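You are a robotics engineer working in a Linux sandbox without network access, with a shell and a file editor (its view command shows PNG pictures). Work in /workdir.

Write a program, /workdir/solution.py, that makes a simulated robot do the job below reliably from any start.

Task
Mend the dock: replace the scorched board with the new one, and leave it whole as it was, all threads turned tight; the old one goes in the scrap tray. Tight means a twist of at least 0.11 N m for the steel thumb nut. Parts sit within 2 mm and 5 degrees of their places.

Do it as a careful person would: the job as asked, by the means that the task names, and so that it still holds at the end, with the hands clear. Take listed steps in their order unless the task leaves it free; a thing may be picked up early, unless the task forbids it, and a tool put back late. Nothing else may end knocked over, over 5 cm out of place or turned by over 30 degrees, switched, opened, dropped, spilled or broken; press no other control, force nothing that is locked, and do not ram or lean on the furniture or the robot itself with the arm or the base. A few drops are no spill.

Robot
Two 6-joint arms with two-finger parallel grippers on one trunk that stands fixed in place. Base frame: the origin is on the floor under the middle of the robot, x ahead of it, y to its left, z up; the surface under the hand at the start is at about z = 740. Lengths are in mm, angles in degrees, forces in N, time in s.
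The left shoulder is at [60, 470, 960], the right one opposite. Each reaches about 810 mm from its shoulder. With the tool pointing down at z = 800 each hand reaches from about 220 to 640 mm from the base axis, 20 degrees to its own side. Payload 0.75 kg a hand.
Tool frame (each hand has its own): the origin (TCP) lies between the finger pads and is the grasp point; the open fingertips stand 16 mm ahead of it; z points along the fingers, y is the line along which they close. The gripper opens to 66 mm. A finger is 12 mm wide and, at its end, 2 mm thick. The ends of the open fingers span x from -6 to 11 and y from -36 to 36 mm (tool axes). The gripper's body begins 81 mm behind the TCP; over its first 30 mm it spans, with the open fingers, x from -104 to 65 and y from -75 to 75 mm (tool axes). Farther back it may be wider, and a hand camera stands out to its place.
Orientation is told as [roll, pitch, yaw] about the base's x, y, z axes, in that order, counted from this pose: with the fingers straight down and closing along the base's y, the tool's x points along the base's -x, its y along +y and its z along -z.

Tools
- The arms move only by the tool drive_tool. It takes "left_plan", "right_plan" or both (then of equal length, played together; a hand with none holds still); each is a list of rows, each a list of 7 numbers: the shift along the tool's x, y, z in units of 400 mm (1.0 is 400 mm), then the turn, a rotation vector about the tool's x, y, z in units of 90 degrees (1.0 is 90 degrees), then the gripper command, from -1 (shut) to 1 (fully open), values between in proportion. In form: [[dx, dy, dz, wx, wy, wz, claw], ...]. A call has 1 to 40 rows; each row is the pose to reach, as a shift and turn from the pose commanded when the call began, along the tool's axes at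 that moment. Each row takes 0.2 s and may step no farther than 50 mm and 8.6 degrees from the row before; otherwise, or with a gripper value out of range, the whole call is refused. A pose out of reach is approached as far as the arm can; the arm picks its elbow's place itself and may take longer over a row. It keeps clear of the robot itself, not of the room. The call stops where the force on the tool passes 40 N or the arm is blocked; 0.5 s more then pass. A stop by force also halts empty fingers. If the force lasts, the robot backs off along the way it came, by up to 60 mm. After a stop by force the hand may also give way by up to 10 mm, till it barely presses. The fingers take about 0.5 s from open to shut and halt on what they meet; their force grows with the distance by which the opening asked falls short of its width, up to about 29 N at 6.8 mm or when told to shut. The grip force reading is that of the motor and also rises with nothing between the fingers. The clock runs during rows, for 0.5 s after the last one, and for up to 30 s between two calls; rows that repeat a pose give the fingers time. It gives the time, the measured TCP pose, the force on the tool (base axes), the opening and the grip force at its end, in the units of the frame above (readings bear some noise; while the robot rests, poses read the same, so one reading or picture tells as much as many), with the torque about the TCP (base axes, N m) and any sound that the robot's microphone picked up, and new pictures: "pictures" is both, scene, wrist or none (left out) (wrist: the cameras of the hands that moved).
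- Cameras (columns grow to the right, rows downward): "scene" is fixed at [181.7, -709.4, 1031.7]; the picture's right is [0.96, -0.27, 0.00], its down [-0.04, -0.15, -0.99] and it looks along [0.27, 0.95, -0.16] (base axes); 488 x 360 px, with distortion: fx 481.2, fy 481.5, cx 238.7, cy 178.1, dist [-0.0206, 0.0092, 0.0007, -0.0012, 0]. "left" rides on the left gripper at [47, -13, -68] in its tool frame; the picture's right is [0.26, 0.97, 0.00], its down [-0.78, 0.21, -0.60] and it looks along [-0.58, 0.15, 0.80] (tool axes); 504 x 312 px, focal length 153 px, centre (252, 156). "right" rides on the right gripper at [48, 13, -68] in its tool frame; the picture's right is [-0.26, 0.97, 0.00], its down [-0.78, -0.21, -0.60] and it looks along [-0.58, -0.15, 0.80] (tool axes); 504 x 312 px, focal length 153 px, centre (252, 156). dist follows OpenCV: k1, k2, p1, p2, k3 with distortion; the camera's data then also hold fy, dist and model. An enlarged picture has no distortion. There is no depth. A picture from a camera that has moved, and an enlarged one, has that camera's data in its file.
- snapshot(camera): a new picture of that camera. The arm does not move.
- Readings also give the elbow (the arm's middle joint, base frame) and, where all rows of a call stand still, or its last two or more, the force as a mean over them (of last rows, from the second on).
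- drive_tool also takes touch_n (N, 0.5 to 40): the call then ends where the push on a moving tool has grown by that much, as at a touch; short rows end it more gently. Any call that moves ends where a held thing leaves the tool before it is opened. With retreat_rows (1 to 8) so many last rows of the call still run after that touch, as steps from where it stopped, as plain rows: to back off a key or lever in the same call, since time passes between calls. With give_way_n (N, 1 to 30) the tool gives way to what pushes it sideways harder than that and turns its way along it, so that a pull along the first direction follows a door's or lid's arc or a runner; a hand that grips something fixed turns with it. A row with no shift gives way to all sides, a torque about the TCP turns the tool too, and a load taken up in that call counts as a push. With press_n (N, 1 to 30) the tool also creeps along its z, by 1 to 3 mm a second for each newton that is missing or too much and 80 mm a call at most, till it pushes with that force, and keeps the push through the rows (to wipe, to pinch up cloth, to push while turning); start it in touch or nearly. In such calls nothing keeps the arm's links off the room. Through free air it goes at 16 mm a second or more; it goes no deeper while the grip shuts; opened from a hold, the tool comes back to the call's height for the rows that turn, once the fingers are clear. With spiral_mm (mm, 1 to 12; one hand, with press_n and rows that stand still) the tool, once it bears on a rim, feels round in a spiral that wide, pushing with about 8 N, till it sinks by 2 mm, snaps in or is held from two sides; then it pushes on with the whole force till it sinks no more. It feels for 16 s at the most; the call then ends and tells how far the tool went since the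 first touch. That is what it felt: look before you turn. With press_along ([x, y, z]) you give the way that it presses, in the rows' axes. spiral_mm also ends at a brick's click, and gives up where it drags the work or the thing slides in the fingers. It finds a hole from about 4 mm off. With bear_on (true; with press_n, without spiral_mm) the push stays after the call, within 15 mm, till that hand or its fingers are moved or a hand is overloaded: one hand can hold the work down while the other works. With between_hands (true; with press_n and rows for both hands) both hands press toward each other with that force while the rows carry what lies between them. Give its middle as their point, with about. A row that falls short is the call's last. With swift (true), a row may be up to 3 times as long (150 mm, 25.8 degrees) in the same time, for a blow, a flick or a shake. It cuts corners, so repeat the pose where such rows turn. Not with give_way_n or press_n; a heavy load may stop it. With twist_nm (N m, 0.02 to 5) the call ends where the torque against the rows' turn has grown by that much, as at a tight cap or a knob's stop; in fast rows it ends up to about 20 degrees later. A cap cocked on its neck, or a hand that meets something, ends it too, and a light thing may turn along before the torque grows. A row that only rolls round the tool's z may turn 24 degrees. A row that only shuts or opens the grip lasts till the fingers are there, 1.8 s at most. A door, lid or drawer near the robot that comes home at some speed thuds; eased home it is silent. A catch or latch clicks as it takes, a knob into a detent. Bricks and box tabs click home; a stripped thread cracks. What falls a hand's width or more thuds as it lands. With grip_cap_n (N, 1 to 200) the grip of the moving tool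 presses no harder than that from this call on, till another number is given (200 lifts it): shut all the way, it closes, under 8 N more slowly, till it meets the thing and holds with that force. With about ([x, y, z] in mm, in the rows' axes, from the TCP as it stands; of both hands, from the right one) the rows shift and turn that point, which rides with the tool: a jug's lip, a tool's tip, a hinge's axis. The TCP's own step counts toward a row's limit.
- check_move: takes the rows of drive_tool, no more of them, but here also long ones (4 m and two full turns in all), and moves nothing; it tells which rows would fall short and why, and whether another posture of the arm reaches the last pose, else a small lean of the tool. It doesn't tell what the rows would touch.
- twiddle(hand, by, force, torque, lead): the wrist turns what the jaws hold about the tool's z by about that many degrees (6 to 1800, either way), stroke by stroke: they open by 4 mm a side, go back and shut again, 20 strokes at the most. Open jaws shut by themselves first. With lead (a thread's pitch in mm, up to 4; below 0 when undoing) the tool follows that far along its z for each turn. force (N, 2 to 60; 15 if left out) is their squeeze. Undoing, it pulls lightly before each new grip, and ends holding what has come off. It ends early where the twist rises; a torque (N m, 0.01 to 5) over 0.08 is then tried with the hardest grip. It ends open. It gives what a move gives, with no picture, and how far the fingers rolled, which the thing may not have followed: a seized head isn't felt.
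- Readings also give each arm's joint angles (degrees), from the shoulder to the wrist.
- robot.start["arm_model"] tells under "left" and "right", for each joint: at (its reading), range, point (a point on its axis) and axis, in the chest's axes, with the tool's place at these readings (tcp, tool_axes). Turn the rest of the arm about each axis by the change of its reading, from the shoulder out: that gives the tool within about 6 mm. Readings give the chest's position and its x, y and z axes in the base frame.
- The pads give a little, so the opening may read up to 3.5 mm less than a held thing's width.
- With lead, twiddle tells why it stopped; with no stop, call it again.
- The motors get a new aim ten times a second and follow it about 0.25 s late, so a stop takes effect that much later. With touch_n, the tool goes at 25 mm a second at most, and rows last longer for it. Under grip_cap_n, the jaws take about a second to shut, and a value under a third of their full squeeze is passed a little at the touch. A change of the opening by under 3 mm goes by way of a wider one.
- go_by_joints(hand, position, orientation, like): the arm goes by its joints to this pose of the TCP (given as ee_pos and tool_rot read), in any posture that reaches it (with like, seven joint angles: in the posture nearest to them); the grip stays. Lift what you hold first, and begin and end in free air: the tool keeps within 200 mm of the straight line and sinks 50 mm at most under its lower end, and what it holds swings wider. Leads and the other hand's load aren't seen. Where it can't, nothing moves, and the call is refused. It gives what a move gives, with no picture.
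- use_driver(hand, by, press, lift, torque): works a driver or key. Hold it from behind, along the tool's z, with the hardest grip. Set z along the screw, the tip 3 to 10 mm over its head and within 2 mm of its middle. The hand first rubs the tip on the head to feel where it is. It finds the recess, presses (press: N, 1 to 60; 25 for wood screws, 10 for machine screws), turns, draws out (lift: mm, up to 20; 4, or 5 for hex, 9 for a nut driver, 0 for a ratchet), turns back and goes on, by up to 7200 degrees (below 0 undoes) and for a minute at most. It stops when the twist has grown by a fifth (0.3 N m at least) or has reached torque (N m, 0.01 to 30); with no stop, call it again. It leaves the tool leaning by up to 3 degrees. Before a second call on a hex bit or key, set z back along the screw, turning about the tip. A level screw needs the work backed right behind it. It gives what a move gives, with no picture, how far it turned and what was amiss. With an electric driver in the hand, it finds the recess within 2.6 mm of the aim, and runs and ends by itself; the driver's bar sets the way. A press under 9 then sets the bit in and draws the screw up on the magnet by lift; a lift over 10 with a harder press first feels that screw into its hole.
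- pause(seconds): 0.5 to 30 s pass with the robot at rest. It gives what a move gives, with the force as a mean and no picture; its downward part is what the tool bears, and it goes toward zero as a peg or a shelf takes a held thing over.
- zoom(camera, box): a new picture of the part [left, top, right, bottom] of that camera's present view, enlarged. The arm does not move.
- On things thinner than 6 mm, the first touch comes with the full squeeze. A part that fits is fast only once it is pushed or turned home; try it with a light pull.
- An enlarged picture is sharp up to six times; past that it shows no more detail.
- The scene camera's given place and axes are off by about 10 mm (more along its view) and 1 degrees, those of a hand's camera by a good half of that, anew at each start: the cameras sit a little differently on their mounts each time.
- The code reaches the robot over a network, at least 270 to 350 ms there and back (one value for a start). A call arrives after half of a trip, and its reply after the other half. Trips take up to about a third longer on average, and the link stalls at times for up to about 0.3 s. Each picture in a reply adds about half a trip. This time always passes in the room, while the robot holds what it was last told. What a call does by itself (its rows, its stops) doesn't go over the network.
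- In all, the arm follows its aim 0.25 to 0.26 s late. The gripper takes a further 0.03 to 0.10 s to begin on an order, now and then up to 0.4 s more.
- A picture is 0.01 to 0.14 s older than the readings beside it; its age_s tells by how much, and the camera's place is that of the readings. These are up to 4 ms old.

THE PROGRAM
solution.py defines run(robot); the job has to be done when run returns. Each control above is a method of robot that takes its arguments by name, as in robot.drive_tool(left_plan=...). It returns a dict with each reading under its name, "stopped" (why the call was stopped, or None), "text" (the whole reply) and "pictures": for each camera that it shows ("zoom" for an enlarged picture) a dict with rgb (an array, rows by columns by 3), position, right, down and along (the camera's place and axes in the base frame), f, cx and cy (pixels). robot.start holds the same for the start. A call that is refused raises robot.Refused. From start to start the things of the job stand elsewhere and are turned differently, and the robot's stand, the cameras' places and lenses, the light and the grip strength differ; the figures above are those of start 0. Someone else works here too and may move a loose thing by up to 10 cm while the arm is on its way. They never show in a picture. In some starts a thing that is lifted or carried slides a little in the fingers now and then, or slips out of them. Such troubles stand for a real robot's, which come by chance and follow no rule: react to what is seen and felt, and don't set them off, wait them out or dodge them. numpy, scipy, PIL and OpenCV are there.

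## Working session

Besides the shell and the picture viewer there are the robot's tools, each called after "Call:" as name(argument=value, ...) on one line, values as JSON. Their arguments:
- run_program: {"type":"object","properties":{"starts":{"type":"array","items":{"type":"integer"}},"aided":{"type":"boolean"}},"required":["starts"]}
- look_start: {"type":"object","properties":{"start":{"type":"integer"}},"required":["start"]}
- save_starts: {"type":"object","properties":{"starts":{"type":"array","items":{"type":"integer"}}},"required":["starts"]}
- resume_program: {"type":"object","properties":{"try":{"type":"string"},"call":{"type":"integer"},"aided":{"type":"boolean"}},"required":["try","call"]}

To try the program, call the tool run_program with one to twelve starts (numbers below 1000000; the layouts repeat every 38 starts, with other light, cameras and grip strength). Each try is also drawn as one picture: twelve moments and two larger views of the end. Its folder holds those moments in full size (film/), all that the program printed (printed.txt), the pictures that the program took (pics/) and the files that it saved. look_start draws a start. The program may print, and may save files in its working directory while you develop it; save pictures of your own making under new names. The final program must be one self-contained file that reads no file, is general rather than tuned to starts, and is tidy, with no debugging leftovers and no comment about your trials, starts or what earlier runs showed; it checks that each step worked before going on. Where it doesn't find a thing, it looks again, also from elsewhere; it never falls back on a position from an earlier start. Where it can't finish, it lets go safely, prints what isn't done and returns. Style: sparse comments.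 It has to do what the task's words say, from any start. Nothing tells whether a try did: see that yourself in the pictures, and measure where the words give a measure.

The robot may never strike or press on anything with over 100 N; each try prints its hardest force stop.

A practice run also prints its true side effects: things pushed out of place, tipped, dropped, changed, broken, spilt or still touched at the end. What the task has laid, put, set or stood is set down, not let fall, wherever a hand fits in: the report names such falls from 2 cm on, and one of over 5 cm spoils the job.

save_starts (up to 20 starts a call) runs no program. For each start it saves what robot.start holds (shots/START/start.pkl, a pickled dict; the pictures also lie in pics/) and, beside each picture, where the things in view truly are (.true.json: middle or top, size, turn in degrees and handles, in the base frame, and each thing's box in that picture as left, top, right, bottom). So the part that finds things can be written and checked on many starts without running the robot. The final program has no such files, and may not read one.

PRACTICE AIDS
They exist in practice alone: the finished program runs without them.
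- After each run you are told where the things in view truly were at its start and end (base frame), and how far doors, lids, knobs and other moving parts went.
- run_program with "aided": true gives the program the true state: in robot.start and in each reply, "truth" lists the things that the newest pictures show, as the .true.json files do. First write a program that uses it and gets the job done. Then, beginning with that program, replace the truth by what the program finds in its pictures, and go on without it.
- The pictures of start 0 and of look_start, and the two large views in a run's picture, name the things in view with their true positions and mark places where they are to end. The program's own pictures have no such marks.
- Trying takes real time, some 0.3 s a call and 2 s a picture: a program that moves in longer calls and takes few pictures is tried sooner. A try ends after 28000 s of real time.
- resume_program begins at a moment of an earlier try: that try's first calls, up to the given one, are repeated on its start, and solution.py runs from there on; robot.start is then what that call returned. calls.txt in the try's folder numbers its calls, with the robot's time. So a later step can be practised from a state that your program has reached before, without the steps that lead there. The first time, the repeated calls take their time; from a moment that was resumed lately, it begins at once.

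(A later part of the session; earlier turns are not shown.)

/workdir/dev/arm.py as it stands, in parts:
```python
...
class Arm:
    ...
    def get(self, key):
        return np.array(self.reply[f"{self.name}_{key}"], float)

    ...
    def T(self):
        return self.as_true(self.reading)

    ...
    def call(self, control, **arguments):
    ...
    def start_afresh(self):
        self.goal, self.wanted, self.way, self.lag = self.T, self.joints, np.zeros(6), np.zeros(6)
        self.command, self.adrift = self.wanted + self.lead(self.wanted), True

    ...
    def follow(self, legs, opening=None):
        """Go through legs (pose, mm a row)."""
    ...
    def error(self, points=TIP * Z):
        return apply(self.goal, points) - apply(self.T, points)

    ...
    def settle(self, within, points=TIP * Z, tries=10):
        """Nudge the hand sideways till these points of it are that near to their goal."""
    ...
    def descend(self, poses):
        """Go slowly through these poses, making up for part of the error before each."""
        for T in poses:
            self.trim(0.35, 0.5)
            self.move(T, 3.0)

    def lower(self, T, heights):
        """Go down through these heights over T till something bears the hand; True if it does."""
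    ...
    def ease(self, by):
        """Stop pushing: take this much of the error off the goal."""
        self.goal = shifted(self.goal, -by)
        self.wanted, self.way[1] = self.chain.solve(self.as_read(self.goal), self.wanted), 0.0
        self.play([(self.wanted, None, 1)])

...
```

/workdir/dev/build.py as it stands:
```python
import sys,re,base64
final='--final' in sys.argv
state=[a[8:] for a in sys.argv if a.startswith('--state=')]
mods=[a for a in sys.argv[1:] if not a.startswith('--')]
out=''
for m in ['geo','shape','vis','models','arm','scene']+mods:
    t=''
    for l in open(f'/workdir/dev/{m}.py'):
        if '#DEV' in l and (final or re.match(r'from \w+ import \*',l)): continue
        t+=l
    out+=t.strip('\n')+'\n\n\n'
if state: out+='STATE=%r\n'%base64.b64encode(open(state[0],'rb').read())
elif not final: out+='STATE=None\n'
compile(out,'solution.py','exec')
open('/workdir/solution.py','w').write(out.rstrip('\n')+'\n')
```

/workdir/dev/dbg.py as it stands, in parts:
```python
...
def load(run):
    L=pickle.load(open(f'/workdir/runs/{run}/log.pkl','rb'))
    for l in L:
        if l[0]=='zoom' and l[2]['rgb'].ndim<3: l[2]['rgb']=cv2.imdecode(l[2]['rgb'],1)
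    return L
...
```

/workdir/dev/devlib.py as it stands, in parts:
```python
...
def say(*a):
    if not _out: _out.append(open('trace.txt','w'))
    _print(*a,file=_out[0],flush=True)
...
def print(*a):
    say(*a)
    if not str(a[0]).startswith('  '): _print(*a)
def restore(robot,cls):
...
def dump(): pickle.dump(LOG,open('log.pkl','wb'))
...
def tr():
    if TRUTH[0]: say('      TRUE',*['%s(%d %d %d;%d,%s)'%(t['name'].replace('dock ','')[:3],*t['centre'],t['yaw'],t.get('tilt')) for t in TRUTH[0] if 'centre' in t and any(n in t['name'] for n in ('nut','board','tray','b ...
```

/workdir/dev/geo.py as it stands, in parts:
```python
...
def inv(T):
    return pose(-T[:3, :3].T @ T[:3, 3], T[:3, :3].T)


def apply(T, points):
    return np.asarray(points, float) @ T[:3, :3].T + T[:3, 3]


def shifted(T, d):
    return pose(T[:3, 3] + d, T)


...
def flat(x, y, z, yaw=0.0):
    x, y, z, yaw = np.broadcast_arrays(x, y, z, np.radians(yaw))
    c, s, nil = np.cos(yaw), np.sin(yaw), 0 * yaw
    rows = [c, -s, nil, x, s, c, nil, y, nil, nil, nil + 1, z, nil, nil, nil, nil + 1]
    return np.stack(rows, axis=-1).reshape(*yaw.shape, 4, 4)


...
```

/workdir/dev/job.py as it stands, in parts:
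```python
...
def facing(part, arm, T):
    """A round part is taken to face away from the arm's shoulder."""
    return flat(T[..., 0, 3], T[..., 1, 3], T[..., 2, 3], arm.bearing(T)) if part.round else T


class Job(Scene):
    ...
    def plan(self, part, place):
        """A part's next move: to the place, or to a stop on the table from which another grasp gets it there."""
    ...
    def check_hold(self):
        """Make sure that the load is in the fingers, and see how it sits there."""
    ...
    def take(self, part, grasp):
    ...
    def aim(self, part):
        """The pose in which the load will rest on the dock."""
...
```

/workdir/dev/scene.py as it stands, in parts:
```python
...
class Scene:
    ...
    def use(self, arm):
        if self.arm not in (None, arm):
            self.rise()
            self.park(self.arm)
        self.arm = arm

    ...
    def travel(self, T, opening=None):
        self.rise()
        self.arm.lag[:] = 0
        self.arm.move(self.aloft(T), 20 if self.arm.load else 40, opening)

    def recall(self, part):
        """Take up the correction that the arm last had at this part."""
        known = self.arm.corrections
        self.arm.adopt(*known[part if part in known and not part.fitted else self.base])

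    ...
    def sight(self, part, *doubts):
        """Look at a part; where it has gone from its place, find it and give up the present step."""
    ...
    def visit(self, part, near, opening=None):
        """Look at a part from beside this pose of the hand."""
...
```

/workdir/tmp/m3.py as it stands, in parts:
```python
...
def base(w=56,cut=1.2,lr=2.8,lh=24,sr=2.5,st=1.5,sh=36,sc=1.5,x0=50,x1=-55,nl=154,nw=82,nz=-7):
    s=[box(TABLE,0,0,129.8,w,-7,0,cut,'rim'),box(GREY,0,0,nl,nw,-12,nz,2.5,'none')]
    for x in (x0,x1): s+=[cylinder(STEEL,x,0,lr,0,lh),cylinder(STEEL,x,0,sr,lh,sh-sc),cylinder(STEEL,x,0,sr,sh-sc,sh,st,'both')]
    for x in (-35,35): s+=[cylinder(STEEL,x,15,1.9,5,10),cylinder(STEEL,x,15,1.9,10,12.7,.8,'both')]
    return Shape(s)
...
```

View /workdir/tmp/a.png

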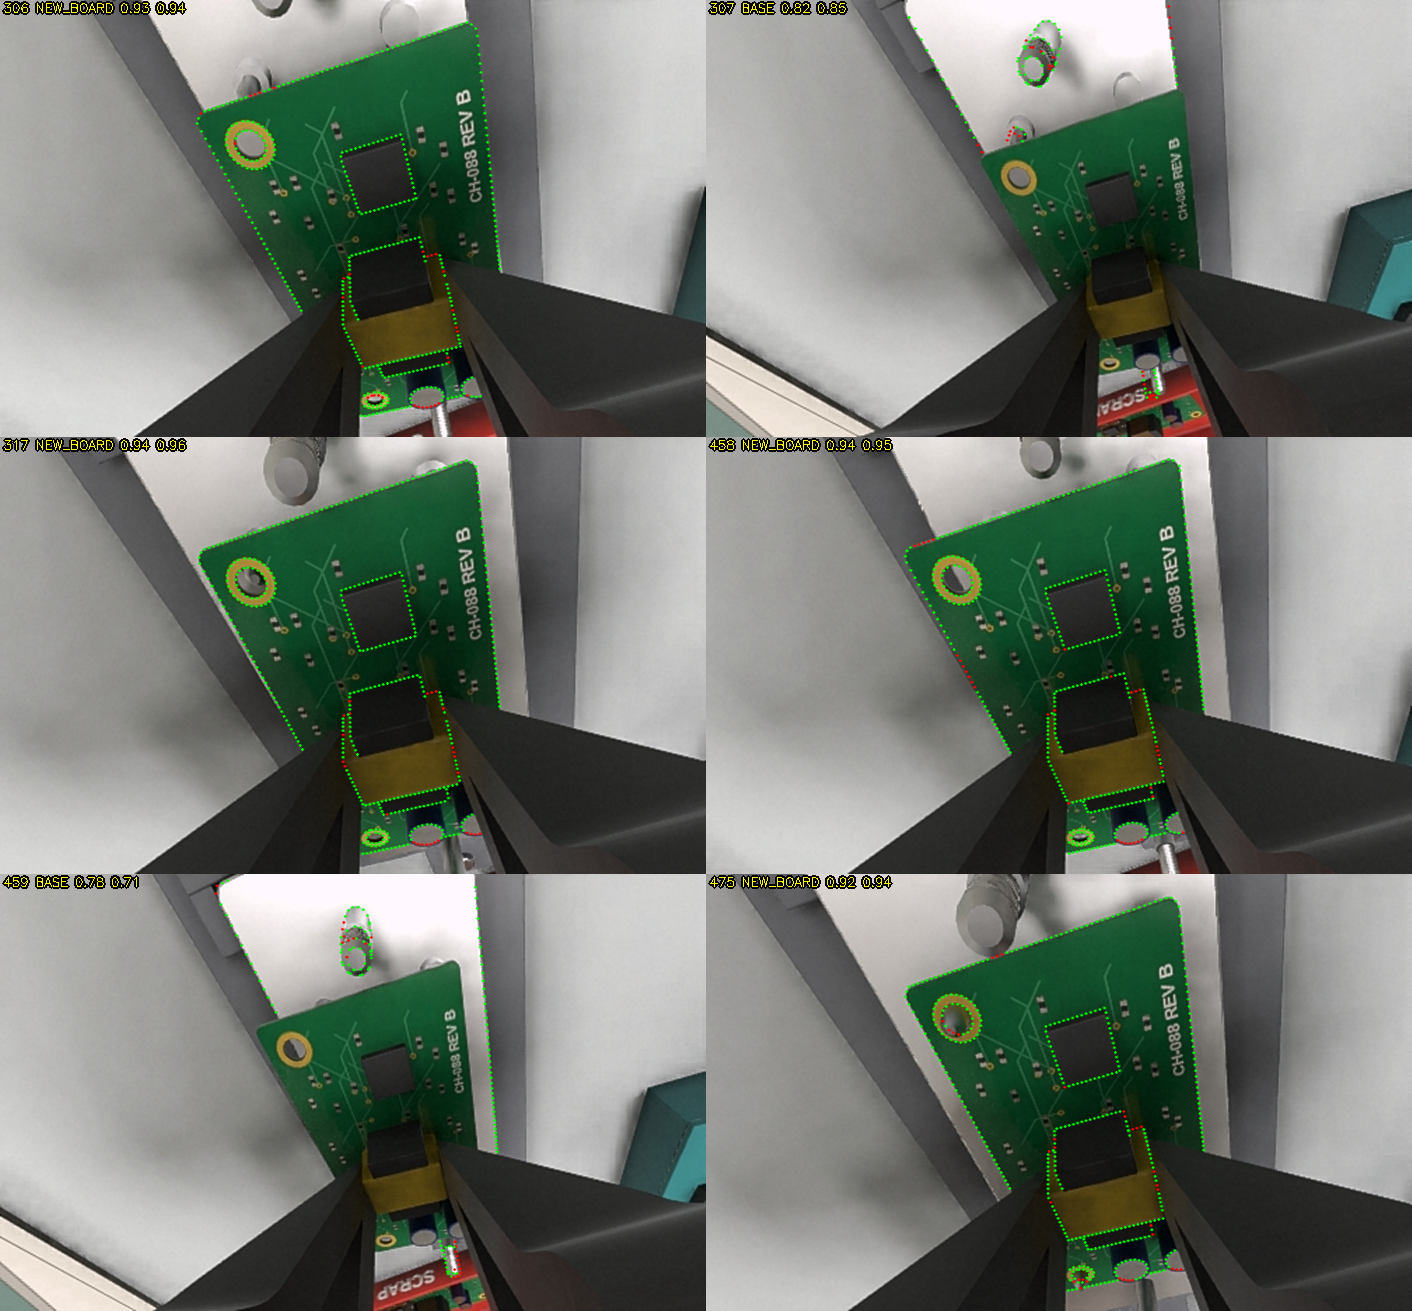

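```bash
cd /workdir; grep -ln "spiral\|press_n" dev/e*.py; sed -n 286,433p runs/027_start0/trace.txt | sed 's/ ([-0-9. ]*) F/ F/; s/cov(.*,0) ste/ste/' | cut -c1-170
```

```text
STEP tighten the second thumb nut
    plan thumb nut left cost 1.2 lean 2 [379.53 103.79 783.8 ] -49 True
  [527] 781.6 l (376.8 44.0 815.0) e(-1.6 -1.3 -1.0) F(0.6 -0.4 -3.0) Tz -0.02 q7 -41.4 gap 65.9
  [528] 783.3 l (275.0 -33.1 814.6) e(-3.3 -0.5 -1.4) F(-2.7 4.9 1.4) Tz -0.02 q7 -1.7 gap 25.9
    <529> NUT 1.00 1.00 at (277.5 -30.1 740.1) -66.6 tilt 0.0 moved (0.0 0.6 0.1) (0.0 -0.0 -0.0)
  [530] 784.9 l (276.2 -32.8 814.8) e(-2.2 -0.8 -1.2) F(-2.1 4.1 -0.4) Tz 0.02 q7 -1.3 gap 25.9
  [531] 788.0 l (276.9 -32.5 765.5) e(-1.4 -0.5 -0.3) F(0.8 -0.2 1.5) Tz -0.03 q7 -1.4 gap 25.9
    <532> NUT 1.00 1.00 at (277.6 -30.2 740.0) -66.6 tilt 0.0 moved (0.1 -0.1 0.0) (-0.0 -0.0 0.0)
  [533] 789.8 l (276.3 -30.8 758.5) e(-2.2 1.4 -3.2) F(-2.5 5.3 0.5) Tz 0.0 q7 -1.5 gap 25.9
  [534] 791.1 l (276.5 -30.8 756.3) e(-2.0 1.4 -1.4) F(-2.8 6.8 1.6) Tz 0.05 q7 -1.5 gap 25.9
    <535> NUT 1.00 1.00 at (277.8 -30.3 740.0) -66.6 tilt 0.0 moved (0.2 -0.0 0.0) (0.0 -0.0 -0.0)
  [536] 792.7 l (276.7 -30.9 755.6) e(-2.0 1.3 -1.1) F(-2.5 5.9 2.0) Tz 0.01 q7 -1.5 gap 25.9
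  [537] 793.8 l (278.0 -32.9 755.7) e(-0.6 -0.6 -1.0) F(2.8 -5.2 -0.8) Tz -0.02 q7 -1.6 gap 25.9
  [538] 795.3 l (277.4 -31.3 747.2) e(-1.3 1.0 -0.5) F(-2.3 3.9 0.3) Tz 0.02 q7 -1.3 gap 25.9
  [539] 796.5 l (278.7 -32.9 745.5) e(0.0 -0.7 1.8) F(-0.8 2.1 1.8) Tz 0.04 q7 -1.3 gap 25.9
  [540] 798.0 l (279.5 -33.3 744.2) e(0.9 -1.0 0.5) F(-1.3 3.2 0.8) Tz 0.01 q7 -1.5 gap 13.8
  [541] 801.2 l (278.8 -33.0 813.0) e(0.1 -0.7 0.8) F(0.8 -1.2 -2.2) Tz 0.0 q7 -1.5 gap 13.8
    <542> NUT 0.96 0.92 at (278.9 -29.7 809.9) -66.7 tilt 0.8 moved (0.6 -0.7 0.4) (0.4 0.3 -0.0)
    plan thumb nut left cost 0.5 lean 3 [379.53 103.79 783.8 ] -49 True
  [543] 804.5 l (382.5 101.8 824.6) e(1.5 0.1 0.4) F(4.7 -5.3 -1.9) Tz 0.03 q7 -1.1 gap 13.8
  [544] 806.0 l (382.6 101.8 815.9) e(1.6 0.1 0.7) F(0.4 -0.4 1.6) Tz -0.02 q7 -1.1 gap 13.8
    <545> NUT 0.96 0.91 at (381.7 104.7 812.0) -48.7 tilt 0.3 moved (-0.0 0.0 0.1) (-0.0 0.1 -0.0)
    <546> FITTED_COVER 0.98 0.96 at (376.3 49.6 752.4) -91.0 tilt 0.1 moved (-2.3 0.8 0.4) (-0.1 -0.0 0.0)
    <547> STUD 0.64 0.44 at (377.4 104.4 752.0) -91.0 tilt 0.0 moved (0.2 -0.3 -0.0) (0.0 -0.0 -0.0)
  [548] 809.6 l (380.6 103.1 800.9) e(1.7 0.9 -0.2) F(0.3 -0.5 1.6) Tz -0.02 q7 -1.1 gap 13.8
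  [549] 810.9 l (380.0 103.3 797.3) e(1.1 1.1 0.2) F(-0.6 -0.5 1.7) Tz -0.03 q7 -1.1 gap 13.8
  [550] 811.9 l (377.6 103.0 797.1) e(-1.3 0.8 0.0) F(-2.2 2.0 -0.4) Tz 0.04 q7 -1.1 gap 13.8
  [551] 813.0 l (378.4 102.3 797.0) e(-0.5 0.0 -0.1) F(0.1 -0.9 -0.3) Tz 0.02 q7 -1.1 gap 13.8
    <552> NUT 0.97 0.93 at (377.2 105.5 793.5) -49.1 tilt 0.2 moved (-0.0 -0.0 0.1) (-0.2 -0.0 -0.0)
  [553] 814.8 l (378.6 103.3 791.9) e(-0.4 1.0 -2.1) F(-1.4 0.6 1.5) Tz 0.03 q7 -0.9 gap 13.8
  [554] 815.9 l (378.2 103.0 791.9) e(-0.7 0.8 -2.1) F(0.2 1.0 -0.4) Tz -0.02 q7 -0.9 gap 13.8
  [555] 816.9 l (378.4 102.9 792.0) e(-0.5 0.7 -2.0) F(-0.9 2.2 -0.9) Tz 0.01 q7 -0.9 gap 13.8
  [556] 818.0 l (378.5 102.7 792.2) e(-0.4 0.5 -1.8) F(-1.6 2.3 -1.6) Tz 0.02 q7 -0.9 gap 13.8
  [557] 819.0 l (378.7 102.5 792.7) e(-0.2 0.3 -1.3) F(-2.6 3.7 -1.5) Tz 0.02 q7 -0.9 gap 13.8
  [558] 820.5 l (380.2 100.2 790.9) e(1.3 -2.1 -0.1) F(-0.1 0.8 3.9) Tz 0.0 q7 -1.3 gap 13.8
  [559] 821.8 l (380.3 100.2 790.8) e(1.4 -2.1 1.8) F(-0.3 1.5 7.2) Tz -0.05 q7 -1.3 gap 13.8
    <560> NUT 0.97 0.93 at (379.7 102.8 787.1) -49.4 tilt 1.0 moved (0.0 -0.0 -0.0) (-0.1 -0.0 -0.0)
    rests at [3.35] [0. 0. 0.]
  [561] 824.4 l (378.7 101.7 804.7) e(-0.3 -0.5 -2.3) F(0.6 -0.9 -4.2) Tz 0.01 q7 -1.2 gap 13.8
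  [562] 825.9 l (379.5 100.7 801.2) e(-1.1 -1.6 0.2) F(-3.0 3.4 1.3) Tz 0.01 q7 -1.2 gap 13.8
  [563] 827.1 l (380.1 100.4 797.3) e(-0.4 -1.9 0.3) F(-2.3 2.5 0.9) Tz 0.03 q7 -1.2 gap 13.8
  [564] 828.2 l (380.5 100.5 797.3) e(-0.0 -1.8 0.3) F(0.4 0.7 -0.7) Tz -0.01 q7 -1.2 gap 13.8
  [565] 829.2 l (380.6 100.5 797.5) e(0.1 -1.8 0.5) F(2.2 -2.2 0.2) Tz -0.04 q7 -1.2 gap 13.8
  [566] 830.3 l (381.3 100.8 797.6) e(0.8 -1.4 0.6) F(2.3 -3.3 -1.0) Tz 0.05 q7 -1.2 gap 13.8
  [567] 831.3 l (379.9 102.6 797.4) e(-0.6 0.3 0.4) F(-1.3 0.4 -1.0) Tz 0.05 q7 -1.2 gap 13.8
    <568> NUT 0.96 0.94 at (378.9 105.2 794.0) -49.1 tilt 0.2 moved (-0.0 0.0 0.0) (0.1 0.1 0.0)
  [569] 833.2 l (381.4 101.1 796.3) e(0.9 -1.2 2.3) F(0.7 -1.2 0.6) Tz -0.02 q7 -1.0 gap 13.8
  [570] 834.2 l (381.8 102.4 796.0) e(1.2 0.2 2.0) F(0.0 -1.1 -0.9) Tz 0.02 q7 -1.2 gap 13.8
  [571] 835.3 l (381.8 102.4 796.0) e(1.2 0.2 2.0) F(1.1 -0.9 -1.7) Tz 0.03 q7 -1.2 gap 13.8
  [572] 836.4 l (381.6 102.7 795.8) e(1.0 0.5 1.8) F(2.8 -3.6 -1.6) Tz -0.01 q7 -1.2 gap 13.8
  [573] 837.4 l (381.5 102.8 795.8) e(0.9 0.6 1.8) F(2.6 -2.5 -0.4) Tz 0.01 q7 -1.2 gap 13.8
  [574] 838.5 l (381.4 102.9 795.7) e(0.8 0.7 1.7) F(2.7 -3.0 -1.1) Tz 0.02 q7 -1.1 gap 13.8
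  [575] 839.5 l (380.7 102.5 795.8) e(0.1 0.3 1.8) F(0.9 -1.8 -0.9) Tz 0.03 q7 -1.0 gap 13.8
  [576] 841.0 l (378.9 104.0 791.1) e(-1.7 1.8 0.1) F(-3.1 3.1 0.7) Tz 0.0 q7 -1.0 gap 13.8
  [577] 842.2 l (378.7 104.2 790.9) e(-1.8 1.9 1.9) F(-2.0 2.1 3.6) Tz -0.01 q7 -1.0 gap 13.8
  [578] 843.5 l (379.0 103.9 790.8) e(-1.5 1.6 3.8) F(-4.1 4.4 8.0) Tz 0.02 q7 -1.0 gap 13.8
    <579> NUT 0.99 0.96 at (377.9 106.7 787.2) -49.0 tilt 0.5 moved (-0.0 0.0 0.0) (-0.0 -0.0 -0.0)
    rests at [3.37] [1.64 0.   0.  ]
  [580] 846.3 l (378.0 104.6 806.1) e(-2.5 2.3 -0.9) F(0.9 -0.7 -3.7) Tz 0.0 q7 -1.0 gap 13.8
  [581] 847.8 l (377.4 102.0 804.8) e(0.1 -0.2 3.8) F(1.4 -1.4 0.4) Tz 0.01 q7 -0.8 gap 13.8
  [582] 849.0 l (376.1 103.1 796.6) e(-1.2 0.8 -0.4) F(-0.2 0.6 0.5) Tz -0.01 q7 -0.8 gap 13.8
  [583] 850.1 l (377.1 102.2 796.3) e(-0.2 -0.0 -0.7) F(3.1 -2.8 -0.5) Tz 0.01 q7 -0.8 gap 13.8
    <584> NUT 0.99 0.97 at (375.9 105.2 792.6) -49.0 tilt 0.1 moved (0.0 -0.0 -0.0) (-0.1 -0.1 0.0)
  [585] 852.0 l (376.6 102.1 794.6) e(-0.7 -0.2 0.6) F(0.3 -0.6 1.3) Tz -0.01 q7 -0.7 gap 13.8
  [586] 853.2 l (376.2 103.4 794.5) e(-1.1 1.1 0.5) F(0.3 0.8 -0.7) Tz 0.02 q7 -0.7 gap 13.8
  [587] 854.3 l (376.9 102.2 794.7) e(-0.4 -0.0 0.7) F(2.1 -1.4 -0.4) Tz -0.02 q7 -0.7 gap 13.8
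  [588] 855.7 l (377.7 101.1 791.0) e(0.4 -1.1 0.0) F(0.3 0.2 1.2) Tz -0.03 q7 -0.7 gap 13.8
  [589] 857.0 l (377.8 100.6 790.4) e(0.5 -1.7 1.4) F(0.7 -1.0 3.3) Tz 0.01 q7 -0.7 gap 13.8
  [590] 858.2 l (378.1 101.4 787.1) e(0.8 -0.8 0.1) F(0.4 -0.3 -0.1) Tz -0.01 q7 -0.7 gap 13.8
  [591] 859.5 l (378.5 101.5 786.6) e(1.3 -0.8 1.6) F(0.7 0.0 7.2) Tz 0.0 q7 -0.8 gap 13.8
    <592> NUT 0.95 0.90 at (377.7 104.3 783.1) -48.9 tilt 0.2 moved (0.1 -0.0 -0.2) (0.5 0.3 0.0)
    rests at [-0.74] [-1.64  0.    0.  ]
  [593] 861.3 l (378.1 101.9 787.0) e(0.8 -0.4 0.1) F(-0.1 -0.2 0.7) Tz 0.04 q7 -1.0 gap 13.8
  [594] 862.7 l (377.6 101.6 787.0) e(0.3 -0.7 0.1) F(1.8 -1.0 0.4) Tz 0.0 q7 -1.0 gap 20.6
  [595] 865.2 l (376.7 102.8 784.7) e(-0.7 -1.6 -0.5) F(-3.9 3.7 1.4) Tz -0.01 q7 156.0 gap 20.6
  [596] 866.3 l (377.1 103.0 784.8) e(-0.3 -1.4 -0.4) F(0.4 -0.2 -0.9) Tz -0.03 q7 156.1 gap 20.6
  [597] 867.3 l (377.1 102.8 784.8) e(-0.3 -1.6 -0.4) F(-0.2 -0.3 -1.0) Tz 0.02 q7 156.1 gap 20.6
  [598] 868.4 l (378.4 103.8 785.0) e(1.0 -0.6 -0.2) F(1.2 -1.9 -1.5) Tz 0.02 q7 156.1 gap 20.6
  [599] 873.0 l (377.3 103.2 786.5) e(-0.1 -1.2 1.3) F(-0.2 -1.0 0.0) Tz -0.01 q7 -159.5 gap 13.4
  [600] 877.1 l (379.1 103.4 786.2) e(1.7 -1.0 1.0) F(2.5 -2.6 -0.9) Tz -0.01 q7 155.9 gap 21.4
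  [601] 878.2 l (379.0 103.6 786.0) e(1.6 -0.8 0.8) F(3.4 -3.3 -0.3) Tz -0.03 q7 156.0 gap 21.4
  [602] 879.2 l (378.5 104.7 786.2) e(1.1 0.3 1.0) F(-0.6 0.9 -0.7) Tz -0.01 q7 156.0 gap 21.4
  [603] 883.9 l (376.8 103.5 786.9) e(-0.6 -0.9 1.7) F(-0.2 -0.3 -0.4) Tz 0.02 q7 -159.2 gap 13.4
  [604] 888.2 l (377.3 104.6 786.8) e(-0.1 0.2 1.6) F(0.8 -1.7 0.1) Tz -0.01 q7 155.6 gap 21.4
  [605] 889.2 l (377.6 104.3 786.8) e(0.2 -0.1 1.6) F(1.0 -0.5 0.4) Tz -0.02 q7 155.8 gap 21.4
  [606] 890.3 l (377.6 104.3 786.8) e(0.2 -0.1 1.6) F(-0.5 -1.1 -0.2) Tz -0.03 q7 155.8 gap 21.4
  [607] 891.4 l (378.2 103.9 786.8) e(0.8 -0.5 1.6) F(2.0 -1.2 1.1) Tz -0.07 q7 155.8 gap 21.4
  [608] 896.0 l (376.8 103.3 786.9) e(-0.6 -1.1 1.7) F(-0.2 0.0 0.1) Tz 0.03 q7 -158.7 gap 13.4
  [609] 900.1 l (378.5 104.3 786.2) e(1.1 -0.1 1.0) F(0.0 0.7 0.4) Tz -0.01 q7 155.7 gap 21.4
  [610] 904.8 l (376.6 103.5 786.1) e(-0.8 -0.9 0.9) F(-0.1 -1.8 1.1) Tz 0.0 q7 -158.5 gap 13.4
  [611] 909.0 l (377.4 103.9 786.2) e(0.0 -0.5 1.0) F(0.1 0.0 -0.8) Tz -0.04 q7 155.8 gap 21.4
  [612] 913.7 l (376.6 103.5 785.9) e(-0.7 -0.9 0.7) F(-2.3 2.1 -0.1) Tz 0.05 q7 -158.6 gap 13.4
  [613] 916.5 l (377.7 103.8 786.1) e(0.4 -0.6 0.9) F(-0.5 0.2 0.7) Tz 0.03 q7 -1.6 gap 21.4
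    <614> FITTED_COVER 0.96 0.92 at (377.0 49.4 751.5) -90.7 tilt 0.1 moved (0.5 0.0 -0.5) (-0.0 0.0 0.3)
    <615> NUT 1.00 1.00 at (378.3 104.0 780.9) -90.7 tilt 0.0 moved (0.6 -0.4 0.6) (0.0 0.0 0.0)
    gauge 1.9
      TRUE new(381 45 765;-90,0) ste(264 29 745;68,0) bas(380 45 766;-90,0) scr(405 204 750;13,0)
  [616] 920.1 l (377.5 104.9 784.1) e(-0.8 0.8 -1.1) F(-2.4 2.7 1.8) Tz 0.01 q7 156.1 gap 21.4
  [617] 922.0 l (377.1 104.0 784.0) e(-1.2 -0.1 -1.2) F(-1.3 -0.1 5.7) Tz -0.03 q7 156.2 gap 13.4
  [618] 927.2 l (376.8 103.6 784.1) e(-1.4 -0.5 -1.1) F(0.9 -1.1 -1.2) Tz -0.02 q7 -159.1 gap 13.4
      TRUE new(381 45 765;-90,0) ste(264 29 745;68,0) bas(381 45 767;-90,0) scr(405 204 750;13,0)
  [620] 931.6 l (378.1 104.8 784.1) e(-0.2 0.7 -1.1) F(0.2 0.0 -0.5) Tz -0.01 q7 111.1 gap 21.4
  [621] 933.5 l (378.4 104.7 784.2) e(0.1 0.6 -1.0) F(1.7 -2.2 2.4) Tz 0.02 q7 111.2 gap 13.4
  [622] 937.6 l (375.9 102.7 784.3) e(-2.3 -1.3 -0.9) F(-1.9 0.3 -0.7) Tz 0.06 q7 -113.4 gap 13.4
      TRUE new(381 45 765;-90,0) ste(264 29 745;68,0) bas(380 45 767;-90,0) scr(405 204 750;13,0)
  [624] 941.0 l (378.3 104.6 782.8) e(-1.0 1.7 -2.4) F(-2.9 3.2 1.5) Tz 0.05 q7 43.3 gap 21.4
  [625] 942.0 l (378.1 104.6 782.7) e(-1.1 1.7 -2.5) F(-1.4 1.4 -1.4) Tz 0.01 q7 43.8 gap 21.4
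  [626] 943.1 l (378.3 104.6 783.5) e(-0.9 1.7 -1.7) F(-1.3 1.6 -1.4) Tz 0.04 q7 43.8 gap 21.4
  [627] 944.1 l (379.6 104.0 784.1) e(0.3 1.1 -1.1) F(2.3 -2.9 -2.8) Tz 0.01 q7 43.8 gap 21.4
  [628] 945.6 l (379.0 103.4 784.6) e(-0.3 0.4 -0.6) F(0.1 0.1 -0.9) Tz 0.06 q7 43.8 gap 13.8
  [629] 950.1 l (377.1 101.2 784.8) e(-2.2 -1.7 -0.4) F(0.7 -1.2 0.5) Tz 0.01 q7 -46.3 gap 13.8
      TRUE new(381 46 765;-90,0) ste(264 29 745;68,0) bas(381 45 767;-90,0) scr(405 204 750;13,0)
  [631] 952.9 l (380.2 102.7 785.1) e(1.0 -0.2 -0.1) F(0.1 -1.0 -1.4) Tz 0.03 q7 43.4 gap 20.6
  [632] 954.4 l (380.5 102.9 785.3) e(1.2 -0.0 0.1) F(1.5 -2.0 -0.2) Tz 0.0 q7 43.6 gap 13.8
  [633] 959.0 l (377.3 100.7 785.6) e(-1.9 -2.2 0.4) F(-0.1 -1.4 1.0) Tz 0.0 q7 -46.5 gap 13.8
      TRUE new(381 45 765;-90,0) ste(264 29 745;68,0) bas(381 45 767;-90,0) scr(405 204 750;13,0)
  [635] 961.8 l (379.7 102.6 785.9) e(0.5 -0.3 0.7) F(1.3 -2.4 -1.3) Tz -0.04 q7 43.3 gap 20.6
  [636] 963.3 l (379.9 102.7 786.0) e(0.7 -0.2 0.8) F(1.1 -0.7 -0.7) Tz 0.03 q7 43.5 gap 13.8
  [637] 968.4 l (377.4 101.1 786.0) e(-1.9 -1.9 0.8) F(-1.3 1.1 -0.5) Tz 0.03 q7 -46.7 gap 13.8
      TRUE new(381 46 765;-90,0) ste(264 29 745;68,0) bas(381 45 767;-90,0) scr(405 204 750;13,0)
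  [639] 971.1 l (380.3 102.4 786.1) e(1.0 -0.5 0.9) F(0.1 -0.9 -1.4) Tz 0.0 q7 43.3 gap 20.6
  [640] 972.6 l (380.6 102.7 786.2) e(1.3 -0.2 1.0) F(3.3 -2.6 -0.1) Tz -0.01 q7 43.6 gap 13.8
  [641] 978.1 l (377.4 99.8 787.0) e(-1.8 -3.1 1.8) F(-3.0 1.1 -0.3) Tz 0.13 q7 -46.1 gap 13.8
      TRUE new(381 45 765;-91,0) ste(264 29 745;68,0) bas(380 45 767;-90,0) scr(405 204 750;13,0)
  [643] 980.9 l (380.3 102.0 786.7) e(1.0 -0.9 1.5) F(2.3 -4.4 -1.6) Tz 0.0 q7 43.3 gap 20.6
  [644] 982.4 l (379.5 102.5 786.4) e(0.3 -0.4 1.2) F(1.5 -1.6 -1.2) Tz 0.01 q7 43.4 gap 13.4
  [645] 983.9 l (379.1 102.4 786.4) e(-0.2 -0.5 1.2) F(-2.0 1.3 -0.2) Tz -0.07 q7 33.7 gap 13.4 stopped in row 3 (left hand): the torque grew by the amount asked
      TRUE new(380 45 765;-90,0) ste(264 29 745;68,0) bas(380 45 767;-90,0) scr(405 204 750;13,0)
  [647] 988.1 l (378.6 101.7 786.6) e(-0.5 -0.7 0.2) F(1.4 -0.9 0.5) Tz 0.14 q7 7.2 gap 12.8
  [648] 989.8 l (379.8 101.7 786.3) e(0.5 -1.2 1.1) F(1.3 -2.7 0.7) Tz -0.01 q7 43.5 gap 20.8
  [649] 991.2 l (380.4 102.9 786.1) e(1.1 0.0 0.9) F(1.6 -1.2 -0.2) Tz 0.06 q7 44.0 gap 13.1
  [650] 992.7 l (380.5 102.8 786.0) e(1.2 -0.2 0.8) F(-0.7 0.6 -0.5) Tz 0.0 q7 38.9 gap 13.0 stopped in row 3 (left hand): the torque grew by the amount asked
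      TRUE new(380 45 765;-90,0) ste(264 29 745;68,0) bas(380 45 766;-91,0) scr(405 204 750;13,0)
  [652] 997.3 l (379.4 101.8 786.0) e(-1.1 -1.0 0.0) F(0.6 -1.2 0.3) Tz 0.1 q7 11.8 gap 13.8
  [653] 999.3 l (379.2 103.1 784.8) e(-0.1 0.2 -0.4) F(0.4 -0.4 0.5) Tz 0.0 q7 43.7 gap 20.6
  [654] 1000.8 l (378.9 103.2 784.9) e(-0.3 0.3 -0.3) F(1.0 -1.3 0.7) Tz -0.01 q7 43.5 gap 13.1
  [655] 1002.2 l (378.7 102.9 784.9) e(-0.6 -0.0 -0.3) F(-0.3 1.9 -0.2) Tz -0.06 q7 36.6 gap 13.0 stopped in row 3 (left hand): the torque grew by the amount asked
      TRUE new(381 45 765;-90,0) ste(264 29 745;68,0) bas(380 45 766;-90,0) scr(405 204 750;13,0)
  [657] 1004.4 l (379.1 103.0 784.9) e(0.4 0.1 -0.0) F(-1.0 1.7 -0.5) Tz 0.01 q7 32.8 gap 13.0 stopped in row 4 (left hand): the torque grew by the amount asked
      TRUE new(380 45 765;-90,0) ste(264 29 745;68,0) bas(380 45 766;-91,0) scr(405 204 750;13,0)
  [659] 1006.3 l (378.7 102.5 784.9) e(-0.3 -0.4 0.0) F(-0.2 0.2 0.9) Tz 0.05 q7 32.8 gap 21.0
    <660> FITTED_COVER 0.99 0.99 at (376.4 48.7 752.2) -91.2 tilt 0.2 moved (-0.6 -0.7 0.2) (0.2 -0.0 -0.4)
    <661> NUT 0.99 0.98 at (377.5 104.1 778.4) -91.2 tilt 0.0 moved (0.0 0.6 -0.6) (-0.0 0.0 0.0)
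    gauge -0.6
      TRUE new(380 45 765;-90,0) ste(264 29 745;68,0) bas(380 45 766;-91,0) scr(405 204 750;13,0)
  [662] 1009.7 l (377.5 103.6 812.9) e(-1.5 0.7 -3.1) F(-0.1 -0.1 -3.2) Tz 0.02 q7 32.8 gap 21.0
  [663] 1010.8 l (378.6 103.1 813.1) e(1.1 -0.4 0.2) F(2.5 -1.8 -0.8) Tz -0.03 q7 32.8 gap 21.0
STATE 663 8 1010.8
```

```bash
cd /workdir; cat > dev/e17.py <<'EOF'
from job import *  #DEV
import inspect
def trials(job, part, n):
    self=job; arm, entry, holes = self.arm, part.hold.entry, part.hold.holes
    self.recall(self.base)
    seat = facing(part, arm, self.base.T @ part.seat)
    if part is self.new:
        self.visit(self.base, seat @ inv(arm.held))
        seat = facing(part, arm, self.base.T @ part.seat)
    rng=np.random.default_rng(1)
    for k in range(n):
        self.travel(shifted(seat @ inv(arm.held), (entry + 32) * Z))
        arm.move(shifted(seat @ inv(arm.held), (entry + (23 if part.round else 14)) * Z), 4)
        self.check_hold()
        if part is self.new:
            self.sight(self.base, np.array([5,5,3,.2,.2,.2])); seat=self.base.T@part.seat
        else: seat=self.aim(part)
        if k%2==0: a=rng.uniform(0,6.28); off=np.array([np.cos(a),np.sin(a),0])*rng.uniform(2.3,3.3); yaw=rng.uniform(-.7,.7)
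        hand = shifted(seat@flat(0,0,0,yaw), off) @ inv(arm.held)
        arm.descend([shifted(hand, (entry + height) * Z) for height in (9, 4)])
        arm.settle(1.0)
        arm.lower(hand, np.arange(entry - 1, -9, -2.0))
        def where(): return apply(arm.T @ arm.held, holes) - apply(seat, holes)
        say('TRIAL',k,off,yaw,'rests',where().round(1).tolist())
        if where()[:,2].max()>0.5*entry:
            if k%2==0:
                arm.call('drive_tool',**{f'{arm.name}_plan':[[0,0,0,0,0,0,-1]]*4},press_n=6,spiral_mm=5,press_along=[float(v) for v in -arm.T[2,:3]])
                arm.start_afresh()
            else:
                top=where()[:,2].mean()
                for half in range(9):
                    t=(half+np.arange(1,7)/6)*np.pi
                    arm.follow([(shifted(hand,(r*np.cos(x),r*np.sin(x),top-6)),9) for x,r in zip(t,0.7+t/2/np.pi*1.0)])
                    if where()[:,2].mean()<top-1.8: break
            say('RESULT','built-in' if k%2==0 else 'own',where().round(1).tolist())
        self.check_hold(); tr()
        arm.ease(arm.error())
        arm.move(shifted(arm.goal, (entry + 8) * Z), 3)
        self.check_hold(); tr()

def run(robot):
    job, done = restore(robot, Job)
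    try:
        part={5:job.new,7:job.nuts[1],6:job.cover}[done]
        move=job.plan(part,job.base); job.use(move.arm); job.take(part,move.grasp)
        trials(job,part,12)
    finally:
        dump()
EOF
cd dev; python3 build.py devlib job e17 --state=../runs/027_start0/state_284.pkl; grep -n "^ *28[3-6]" ../runs/027_start0/calls.txt | cut -c1-150; python3 - <<'EOF'
import json,glob
for s in (0,3,9,38):
    for f in glob.glob(f'/workdir/shots/{s}/pics/*scene*.true.json')[:1]:
        d=json.load(open(f)); d=d if isinstance(d,list) else d.get('things',d)
        print(s,[(t['name'],t.get('yaw')) for t in d if 'nut' in t['name']])
EOF
```

```text
283:283 462.7 s zoom
284:284 463.2 s zoom
285:285 465.4 s drive_tool
286:286 465.8 s zoom
0 [('steel thumb nut', -90.0), ('steel thumb nut', -90.0)]
3 [('steel thumb nut', -90.0), ('steel thumb nut', -90.0)]
9 [('steel thumb nut', -90.0), ('steel thumb nut', -90.0)]
```

Call:
resume_program(try="027_start0", call=284, aided=true)

```text
start 0: the program crashed; ended at 534 s after 40 calls; force stops 0; side effects: dock board is still touched; dock board does not stay where it was left; picture: runs/028_start0/film.png
truly, at the start (base frame, mm): new board middle [465.0, -90.0, 748.0], turned -156.0 degrees; dock cover middle [380.0, 45.0, 768.0], turned -90.0 degrees; steel thumb nut middle [380.0, 100.0, 784.0], turned -90.0 degrees; steel thumb nut middle [380.0, -5.0, 784.0], turned -90.0 degrees; scrap tray top [405.0, 204.0, 744.0], turned 13.0 degrees; scrap tray middle [405.0, 204.0, 750.0], turned 13.0 degrees; dock base middle [380.0, 45.0, 766.0], turned -90.0 degrees; dock leaflet middle [655.0, -64.0, 873.0], turned -95.0 degrees; middle frame middle [490.0, -480.0, 751.0], turned -92.0 degrees
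truly, at the end (base frame, mm): new board middle [380.0, 45.0, 784.0], turned -91.0 degrees; dock cover middle [264.0, 140.0, 756.0], turned -90.0 degrees; steel thumb nut middle [279.0, -34.0, 745.0], turned 24.0 degrees; steel thumb nut middle [264.0, 29.0, 745.0], turned 68.0 degrees; scorched board middle [407.0, 203.0, 752.0], turned 13.0 degrees; scrap tray top [405.0, 204.0, 744.0], turned 13.0 degrees; dock base middle [403.0, 35.0, 770.0], turned -109.0 degrees; scrap tray middle [405.0, 204.0, 750.0], turned 13.0 degrees; dock leaflet middle [655.0, -64.0, 873.0], turned -95.0 degrees
Traceback (most recent call last):
  File "solution.py", line 1611, in run
    trials(job,part,12)
    ~~~~~~^^^^^^^^^^^^^
  File "solution.py", line 1581, in trials
    self.sight(self.base, np.array([5,5,3,.2,.2,.2])); seat=self.base.T@part.seat
    ~~~~~~~~~~^^^^^^^^^^^^^^^^^^^^^^^^^^^^^^^^^^^^^^^
  File "solution.py", line 919, in sight
    raise Failure(f"the {part.name} could not be made out")
<run_path>.Failure: the dock base could not be made out
```

```bash
cd /workdir; sed -n 20,70p runs/028_start0/trace.txt | sed 's/ Tz [-0-9.]*//; s/ ([-0-9. ]*) F/ F/; s/cov(.*,0) bas/bas/' | cut -c1-420
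```

```text
  [303] 490.9 r (276.6 52.8 811.8) e(-2.5 -0.9 -2.5) F(-3.3 -6.7 0.6) q7 -26.2 gap 18.9
    <304> BASE 0.92 0.90 at (379.2 49.9 748.9) -88.9 tilt 0.6 moved (0.0 0.5 -3.1) (0.1 -0.6 2.1)
  [305] 493.4 r (379.5 50.5 810.4) e(1.3 -3.6 -3.1) F(-4.2 -8.8 -0.4) q7 -37.0 gap 18.9
  [306] 495.8 r (380.4 52.2 782.0) e(2.1 -1.9 -2.3) F(-1.7 -2.2 1.3) q7 -37.7 gap 18.9
    <307> NEW_BOARD 0.97 0.99 at (379.3 46.4 773.7) -88.8 tilt 0.7 moved (0.0 -0.1 0.0) (0.1 0.1 0.1)
    <308> BASE 0.80 0.72 at (379.6 47.5 751.8) -88.9 tilt 0.1 moved (1.2 -2.3 -0.2) (-0.0 -0.1 -0.0)
  [309] 498.6 r (377.4 52.1 779.9) e(1.3 0.4 0.7) F(7.1 10.6 -2.5) q7 -37.0 gap 18.9
  [310] 499.9 r (377.7 51.5 776.2) e(1.6 -0.2 2.0) F(0.7 1.4 0.4) q7 -37.0 gap 18.9
  [311] 500.9 r (376.0 50.9 775.8) e(-0.2 -0.8 1.6) F(0.1 0.0 -1.0) q7 -37.0 gap 18.9
  [312] 502.8 r (375.7 50.7 769.7) e(-0.4 -1.0 0.5) F(-0.3 -1.7 4.7) q7 -37.0 gap 18.9
  [313] 504.0 r (375.8 50.8 769.7) e(-0.3 -0.9 2.5) F(-1.8 -3.1 5.5) q7 -37.0 gap 18.9
TRIAL 0 [-3.24 -0.24  0.  ] -0.49817654219251273 rests [[-3.3, -1.2, 7.1], [-3.9, -1.2, 7.2]]
  [314] 521.1 r (374.4 49.4 765.3) e(-1.8 -2.3 -1.9) F(0.8 3.2 3.8) q7 -44.4 gap 18.9 the right tool went since the first touch: [-1.4, -1.7, -4.6]
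RESULT built-in [[-7.8, -1.2, 3.9], [-1.3, -0.8, 2.0]]
    <315> NEW_BOARD 0.89 0.86 at (375.1 44.6 760.3) -82.4 tilt 2.6 moved (0.2 -0.3 0.4) (-3.3 -1.2 1.2)
      TRUE new(376 42 767;-83,3) bas(381 44 766;-90,0) scr(405 204 750;13,0)
  [316] 522.8 r (374.3 49.3 764.9) e(0.0 0.2 -0.7) F(0.8 3.7 2.6) q7 -44.4 gap 18.9
  [317] 524.8 r (371.7 47.2 769.1) e(-2.6 -1.9 -12.2) F(5.0 10.3 -5.1) q7 -44.7 gap 19.0
    <318> NEW_BOARD 0.93 0.92 at (372.5 42.9 764.8) -80.6 tilt 2.0 moved (0.0 0.5 0.0) (2.9 -0.4 1.1)
      TRUE new(373 40 772;-82,2) bas(379 43 772;-90,4) scr(405 204 750;13,0)
  [319] 528.0 r (375.6 38.2 795.1) e(1.3 -11.0 -19.7) F(1.6 2.9 -3.5) q7 -41.9 gap 19.2
  [320] 529.1 r (376.1 38.6 795.8) e(0.5 0.5 0.7) F(1.5 2.4 0.0) q7 -41.9 gap 19.2
  [321] 530.4 r (379.1 50.0 810.0) e(-0.3 -1.7 -3.1) F(-5.2 -7.5 0.3) q7 -35.4 gap 19.2
  [322] 532.8 r (379.4 51.7 782.4) e(-0.1 -0.0 -1.4) F(-0.7 -0.3 1.5) q7 -35.7 gap 19.0
    <323> NEW_BOARD 0.94 0.95 at (379.4 48.2 777.7) -89.9 tilt 1.4 moved (-0.1 0.3 -0.1) (1.4 -0.2 -0.8)
    <324> BASE 0.26 0.19 at (382.4 45.6 752.2) -88.9 tilt 0.0 moved (2.9 -1.9 0.2) (-0.0 0.0 0.0)
```

```bash
cd /workdir/dev; sed -i 's/        if k%2==0: a=rng/        if 1: a=rng/; s/            if k%2==0:$/            if 0:/' e17.py; python3 build.py devlib job e17 --state=../runs/027_start0/state_284.pkl
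```

```text
(no output)
```

Call:
resume_program(try="027_start0", call=284, aided=true)

```text
start 0: the program ran to its end; ended at 866 s after 270 calls; force stops 0; side effects: dock board is still touched; picture: runs/029_start0/film.png
truly, at the start (base frame, mm): new board middle [465.0, -90.0, 748.0], turned -156.0 degrees; dock cover middle [380.0, 45.0, 768.0], turned -90.0 degrees; steel thumb nut middle [380.0, 100.0, 784.0], turned -90.0 degrees; steel thumb nut middle [380.0, -5.0, 784.0], turned -90.0 degrees; scrap tray top [405.0, 204.0, 744.0], turned 13.0 degrees; scrap tray middle [405.0, 204.0, 750.0], turned 13.0 degrees; dock base middle [380.0, 45.0, 766.0], turned -90.0 degrees; dock leaflet middle [655.0, -64.0, 873.0], turned -95.0 degrees; middle frame middle [490.0, -480.0, 751.0], turned -92.0 degrees
truly, at the end (base frame, mm): new board middle [375.0, 44.0, 777.0], turned -90.0 degrees; dock cover middle [264.0, 140.0, 756.0], turned -90.0 degrees; steel thumb nut middle [279.0, -34.0, 745.0], turned 24.0 degrees; steel thumb nut middle [264.0, 29.0, 745.0], turned 68.0 degrees; scorched board middle [407.0, 203.0, 752.0], turned 13.0 degrees; scrap tray top [405.0, 204.0, 744.0], turned 13.0 degrees; dock base middle [374.0, 44.0, 773.0], turned -90.0 degrees; scrap tray middle [405.0, 204.0, 750.0], turned 13.0 degrees; dock leaflet middle [655.0, -64.0, 873.0], turned -95.0 degrees
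```

```bash
cd /workdir; grep "TRIAL\|RESULT\|TRUE\|BASE" runs/029_start0/trace.txt | sed 's/cov(.*,0) bas/bas/; s/scr(.*//' | cut -c1-150
```

```text
    <302> BASE 0.91 0.89 at (379.0 50.6 748.8) -88.8 tilt 0.6 moved (-0.2 1.2 -3.2) (0.1 -0.6 2.2)
    <306> BASE 0.84 0.79 at (379.5 47.8 752.4) -88.9 tilt 0.1 moved (1.4 -2.6 0.4) (-0.0 -0.1 -0.1)
TRIAL 0 [-3.24 -0.24  0.  ] -0.49817654219251273 rests [[-2.9, -1.5, 6.8], [-3.7, -1.5, 6.8]]
RESULT built-in [[-1.2, -0.6, 1.2], [-1.6, -0.6, 1.1]]
      TRUE new(379 44 766;-90,1) bas(380 44 766;-90,0) 
      TRUE new(379 43 781;-90,1) bas(379 44 766;-90,0) 
    <321> BASE 0.81 0.79 at (378.4 47.4 751.7) -88.9 tilt 0.0 moved (-1.0 -0.4 -0.3) (-0.0 -0.0 -0.0)
TRIAL 1 [ 2.47 -0.84  0.  ] -0.10734297143839411 rests [[3.3, -0.5, 7.8], [3.2, -0.5, 7.4]]
RESULT own [[1.9, 0.7, 0.9], [1.7, 0.7, 0.7]]
      TRUE new(381 45 765;-90,1) bas(381 45 766;-90,0) 
      TRUE new(380 46 781;-90,1) bas(381 45 766;-90,0) 
    <344> BASE 0.78 0.69 at (379.6 48.3 752.0) -88.9 tilt 0.0 moved (1.2 0.9 0.0) (0.0 -0.0 -0.0)
TRIAL 2 [ 1.26 -2.4   0.  ] 0.06943116274228334 rests [[1.9, -0.3, 8.4], [1.8, -0.3, 7.5]]
RESULT built-in [[0.5, 0.0, 1.1], [0.5, 0.0, 0.5]]
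      TRUE new(381 46 765;-90,1) bas(381 45 766;-90,0) 
      TRUE new(381 47 779;-90,1) bas(381 45 766;-90,0) 
    <365> BASE 0.82 0.70 at (379.5 48.4 752.2) -89.0 tilt 0.1 moved (-0.1 0.1 0.2) (-0.0 -0.0 -0.0)
TRIAL 3 [3.01 0.53 0.  ] 0.053400638506989506 rests [[4.1, 2.0, 8.3], [4.2, 2.0, 7.3]]
RESULT own [[0.8, 0.2, 0.2], [0.8, 0.2, 0.6]]
      TRUE new(381 46 765;-90,1) bas(381 45 766;-90,0) 
      TRUE new(382 46 781;-90,0) bas(381 45 766;-90,0) 
    <387> BASE 0.80 0.62 at (379.7 48.1 751.8) -89.0 tilt 0.0 moved (0.3 -0.4 -0.2) (-0.0 -0.0 -0.0)
TRIAL 4 [-1.48  2.71  0.  ] -0.275527238991697 rests [[0.1, 4.3, 8.2], [-0.0, 4.3, 7.5]]
RESULT built-in [[-4.2, 5.9, 7.8], [-4.5, 5.9, 6.7]]
      TRUE new(376 51 771;-90,1) bas(380 45 766;-90,0) 
      TRUE new(373 50 784;-90,1) bas(380 45 766;-90,0) 
    <411> BASE 0.82 0.74 at (379.2 47.1 752.3) -89.1 tilt 0.1 moved (-0.5 -1.0 0.3) (-0.0 -0.1 -0.1)
TRIAL 5 [-2.33  0.7   0.  ] -0.13564181897401906 rests [[-0.4, 0.7, 0.4], [-0.7, 0.7, -0.2]]
      TRUE new(379 45 765;-90,0) bas(379 45 766;-90,0) 
      TRUE new(378 43 776;-90,1) bas(379 45 766;-90,0) 
    <429> BASE 0.78 0.62 at (378.3 47.1 752.0) -89.1 tilt 0.0 moved (-0.9 -0.0 0.0) (-0.0 -0.0 0.0)
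TRIAL 6 [0.74 2.45 0.  ] 0.3505105416820735 rests [[-0.2, 3.0, 7.3], [0.2, 3.0, 7.1]]
RESULT built-in [[-3.5, 4.5, 7.3], [-3.1, 4.5, 6.8]]
      TRUE new(375 49 772;-90,1) bas(380 45 766;-90,0) 
      TRUE new(371 46 784;-90,1) bas(380 45 766;-90,0) 
    <457> BASE 0.82 0.66 at (378.5 47.1 752.1) -89.1 tilt 0.0 moved (0.3 -0.0 0.1) (-0.0 -0.0 0.0)
TRIAL 7 [-0.53  2.73  0.  ] 0.673032079721734 rests [[-0.3, 5.0, 7.4], [0.8, 5.1, 6.7]]
RESULT own [[-4.3, 5.4, 7.5], [-3.3, 5.5, 6.7]]
      TRUE new(375 50 771;-89,1) bas(380 45 766;-90,0) 
      TRUE new(372 48 783;-89,1) bas(380 45 766;-90,0) 
    <481> BASE 0.78 0.69 at (378.8 47.2 752.0) -89.1 tilt 0.0 moved (0.2 0.1 0.0) (-0.0 -0.0 -0.0)
TRIAL 8 [ 2.94 -0.73  0.  ] 0.057717597766407946 rests [[3.8, 0.7, 7.6], [4.1, 0.7, 7.1]]
RESULT built-in [[0.6, 1.2, 5.2], [0.8, 1.2, 4.6]]
      TRUE new(380 46 770;-90,1) bas(381 45 766;-90,0) 
      TRUE new(379 44 782;-90,1) bas(380 45 766;-90,0) 
    <502> BASE 0.71 0.60 at (379.2 47.2 752.0) -89.0 tilt 0.0 moved (0.5 -0.0 -0.0) (-0.0 -0.0 0.0)
TRIAL 9 [-0.41  2.43  0.  ] 0.6578955785025855 rests [[-0.6, 3.9, 7.6], [0.2, 4.0, 7.1]]
RESULT own [[-1.8, 4.3, 7.4], [-1.6, 4.3, 6.7]]
      TRUE new(378 49 772;-90,1) bas(380 45 766;-90,0) 
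      TRUE new(376 47 785;-89,1) bas(380 45 766;-90,0) 
    <529> BASE 0.77 0.52 at (379.2 47.5 752.2) -89.0 tilt 0.0 moved (0.0 0.3 0.2) (-0.0 -0.0 0.0)
TRIAL 10 [-2.4  -0.24  0.  ] 0.17288565775250053 rests [[-1.9, -0.3, 6.7], [-1.5, -0.3, 6.7]]
RESULT built-in [[-0.9, -0.6, -0.3], [-1.0, -0.6, -0.3]]
      TRUE new(379 44 765;-90,0) bas(379 45 766;-90,0) 
      TRUE new(379 45 781;-89,0) bas(379 45 766;-90,0) 
    <544> BASE 0.75 0.59 at (378.6 46.7 751.7) -89.1 tilt 0.0 moved (-0.6 -0.8 -0.3) (-0.0 -0.0 -0.1)
TRIAL 11 [ 0.48 -2.87  0.  ] 0.5842167867072636 rests [[0.4, -1.6, 7.3], [1.3, -1.5, 6.9]]
RESULT own [[-0.3, -0.4, 1.0], [0.2, -0.4, 0.7]]
      TRUE new(379 44 765;-89,1) bas(379 44 766;-90,0) 
      TRUE new(375 44 777;-90,1) bas(374 44 773;-90,16) 
```

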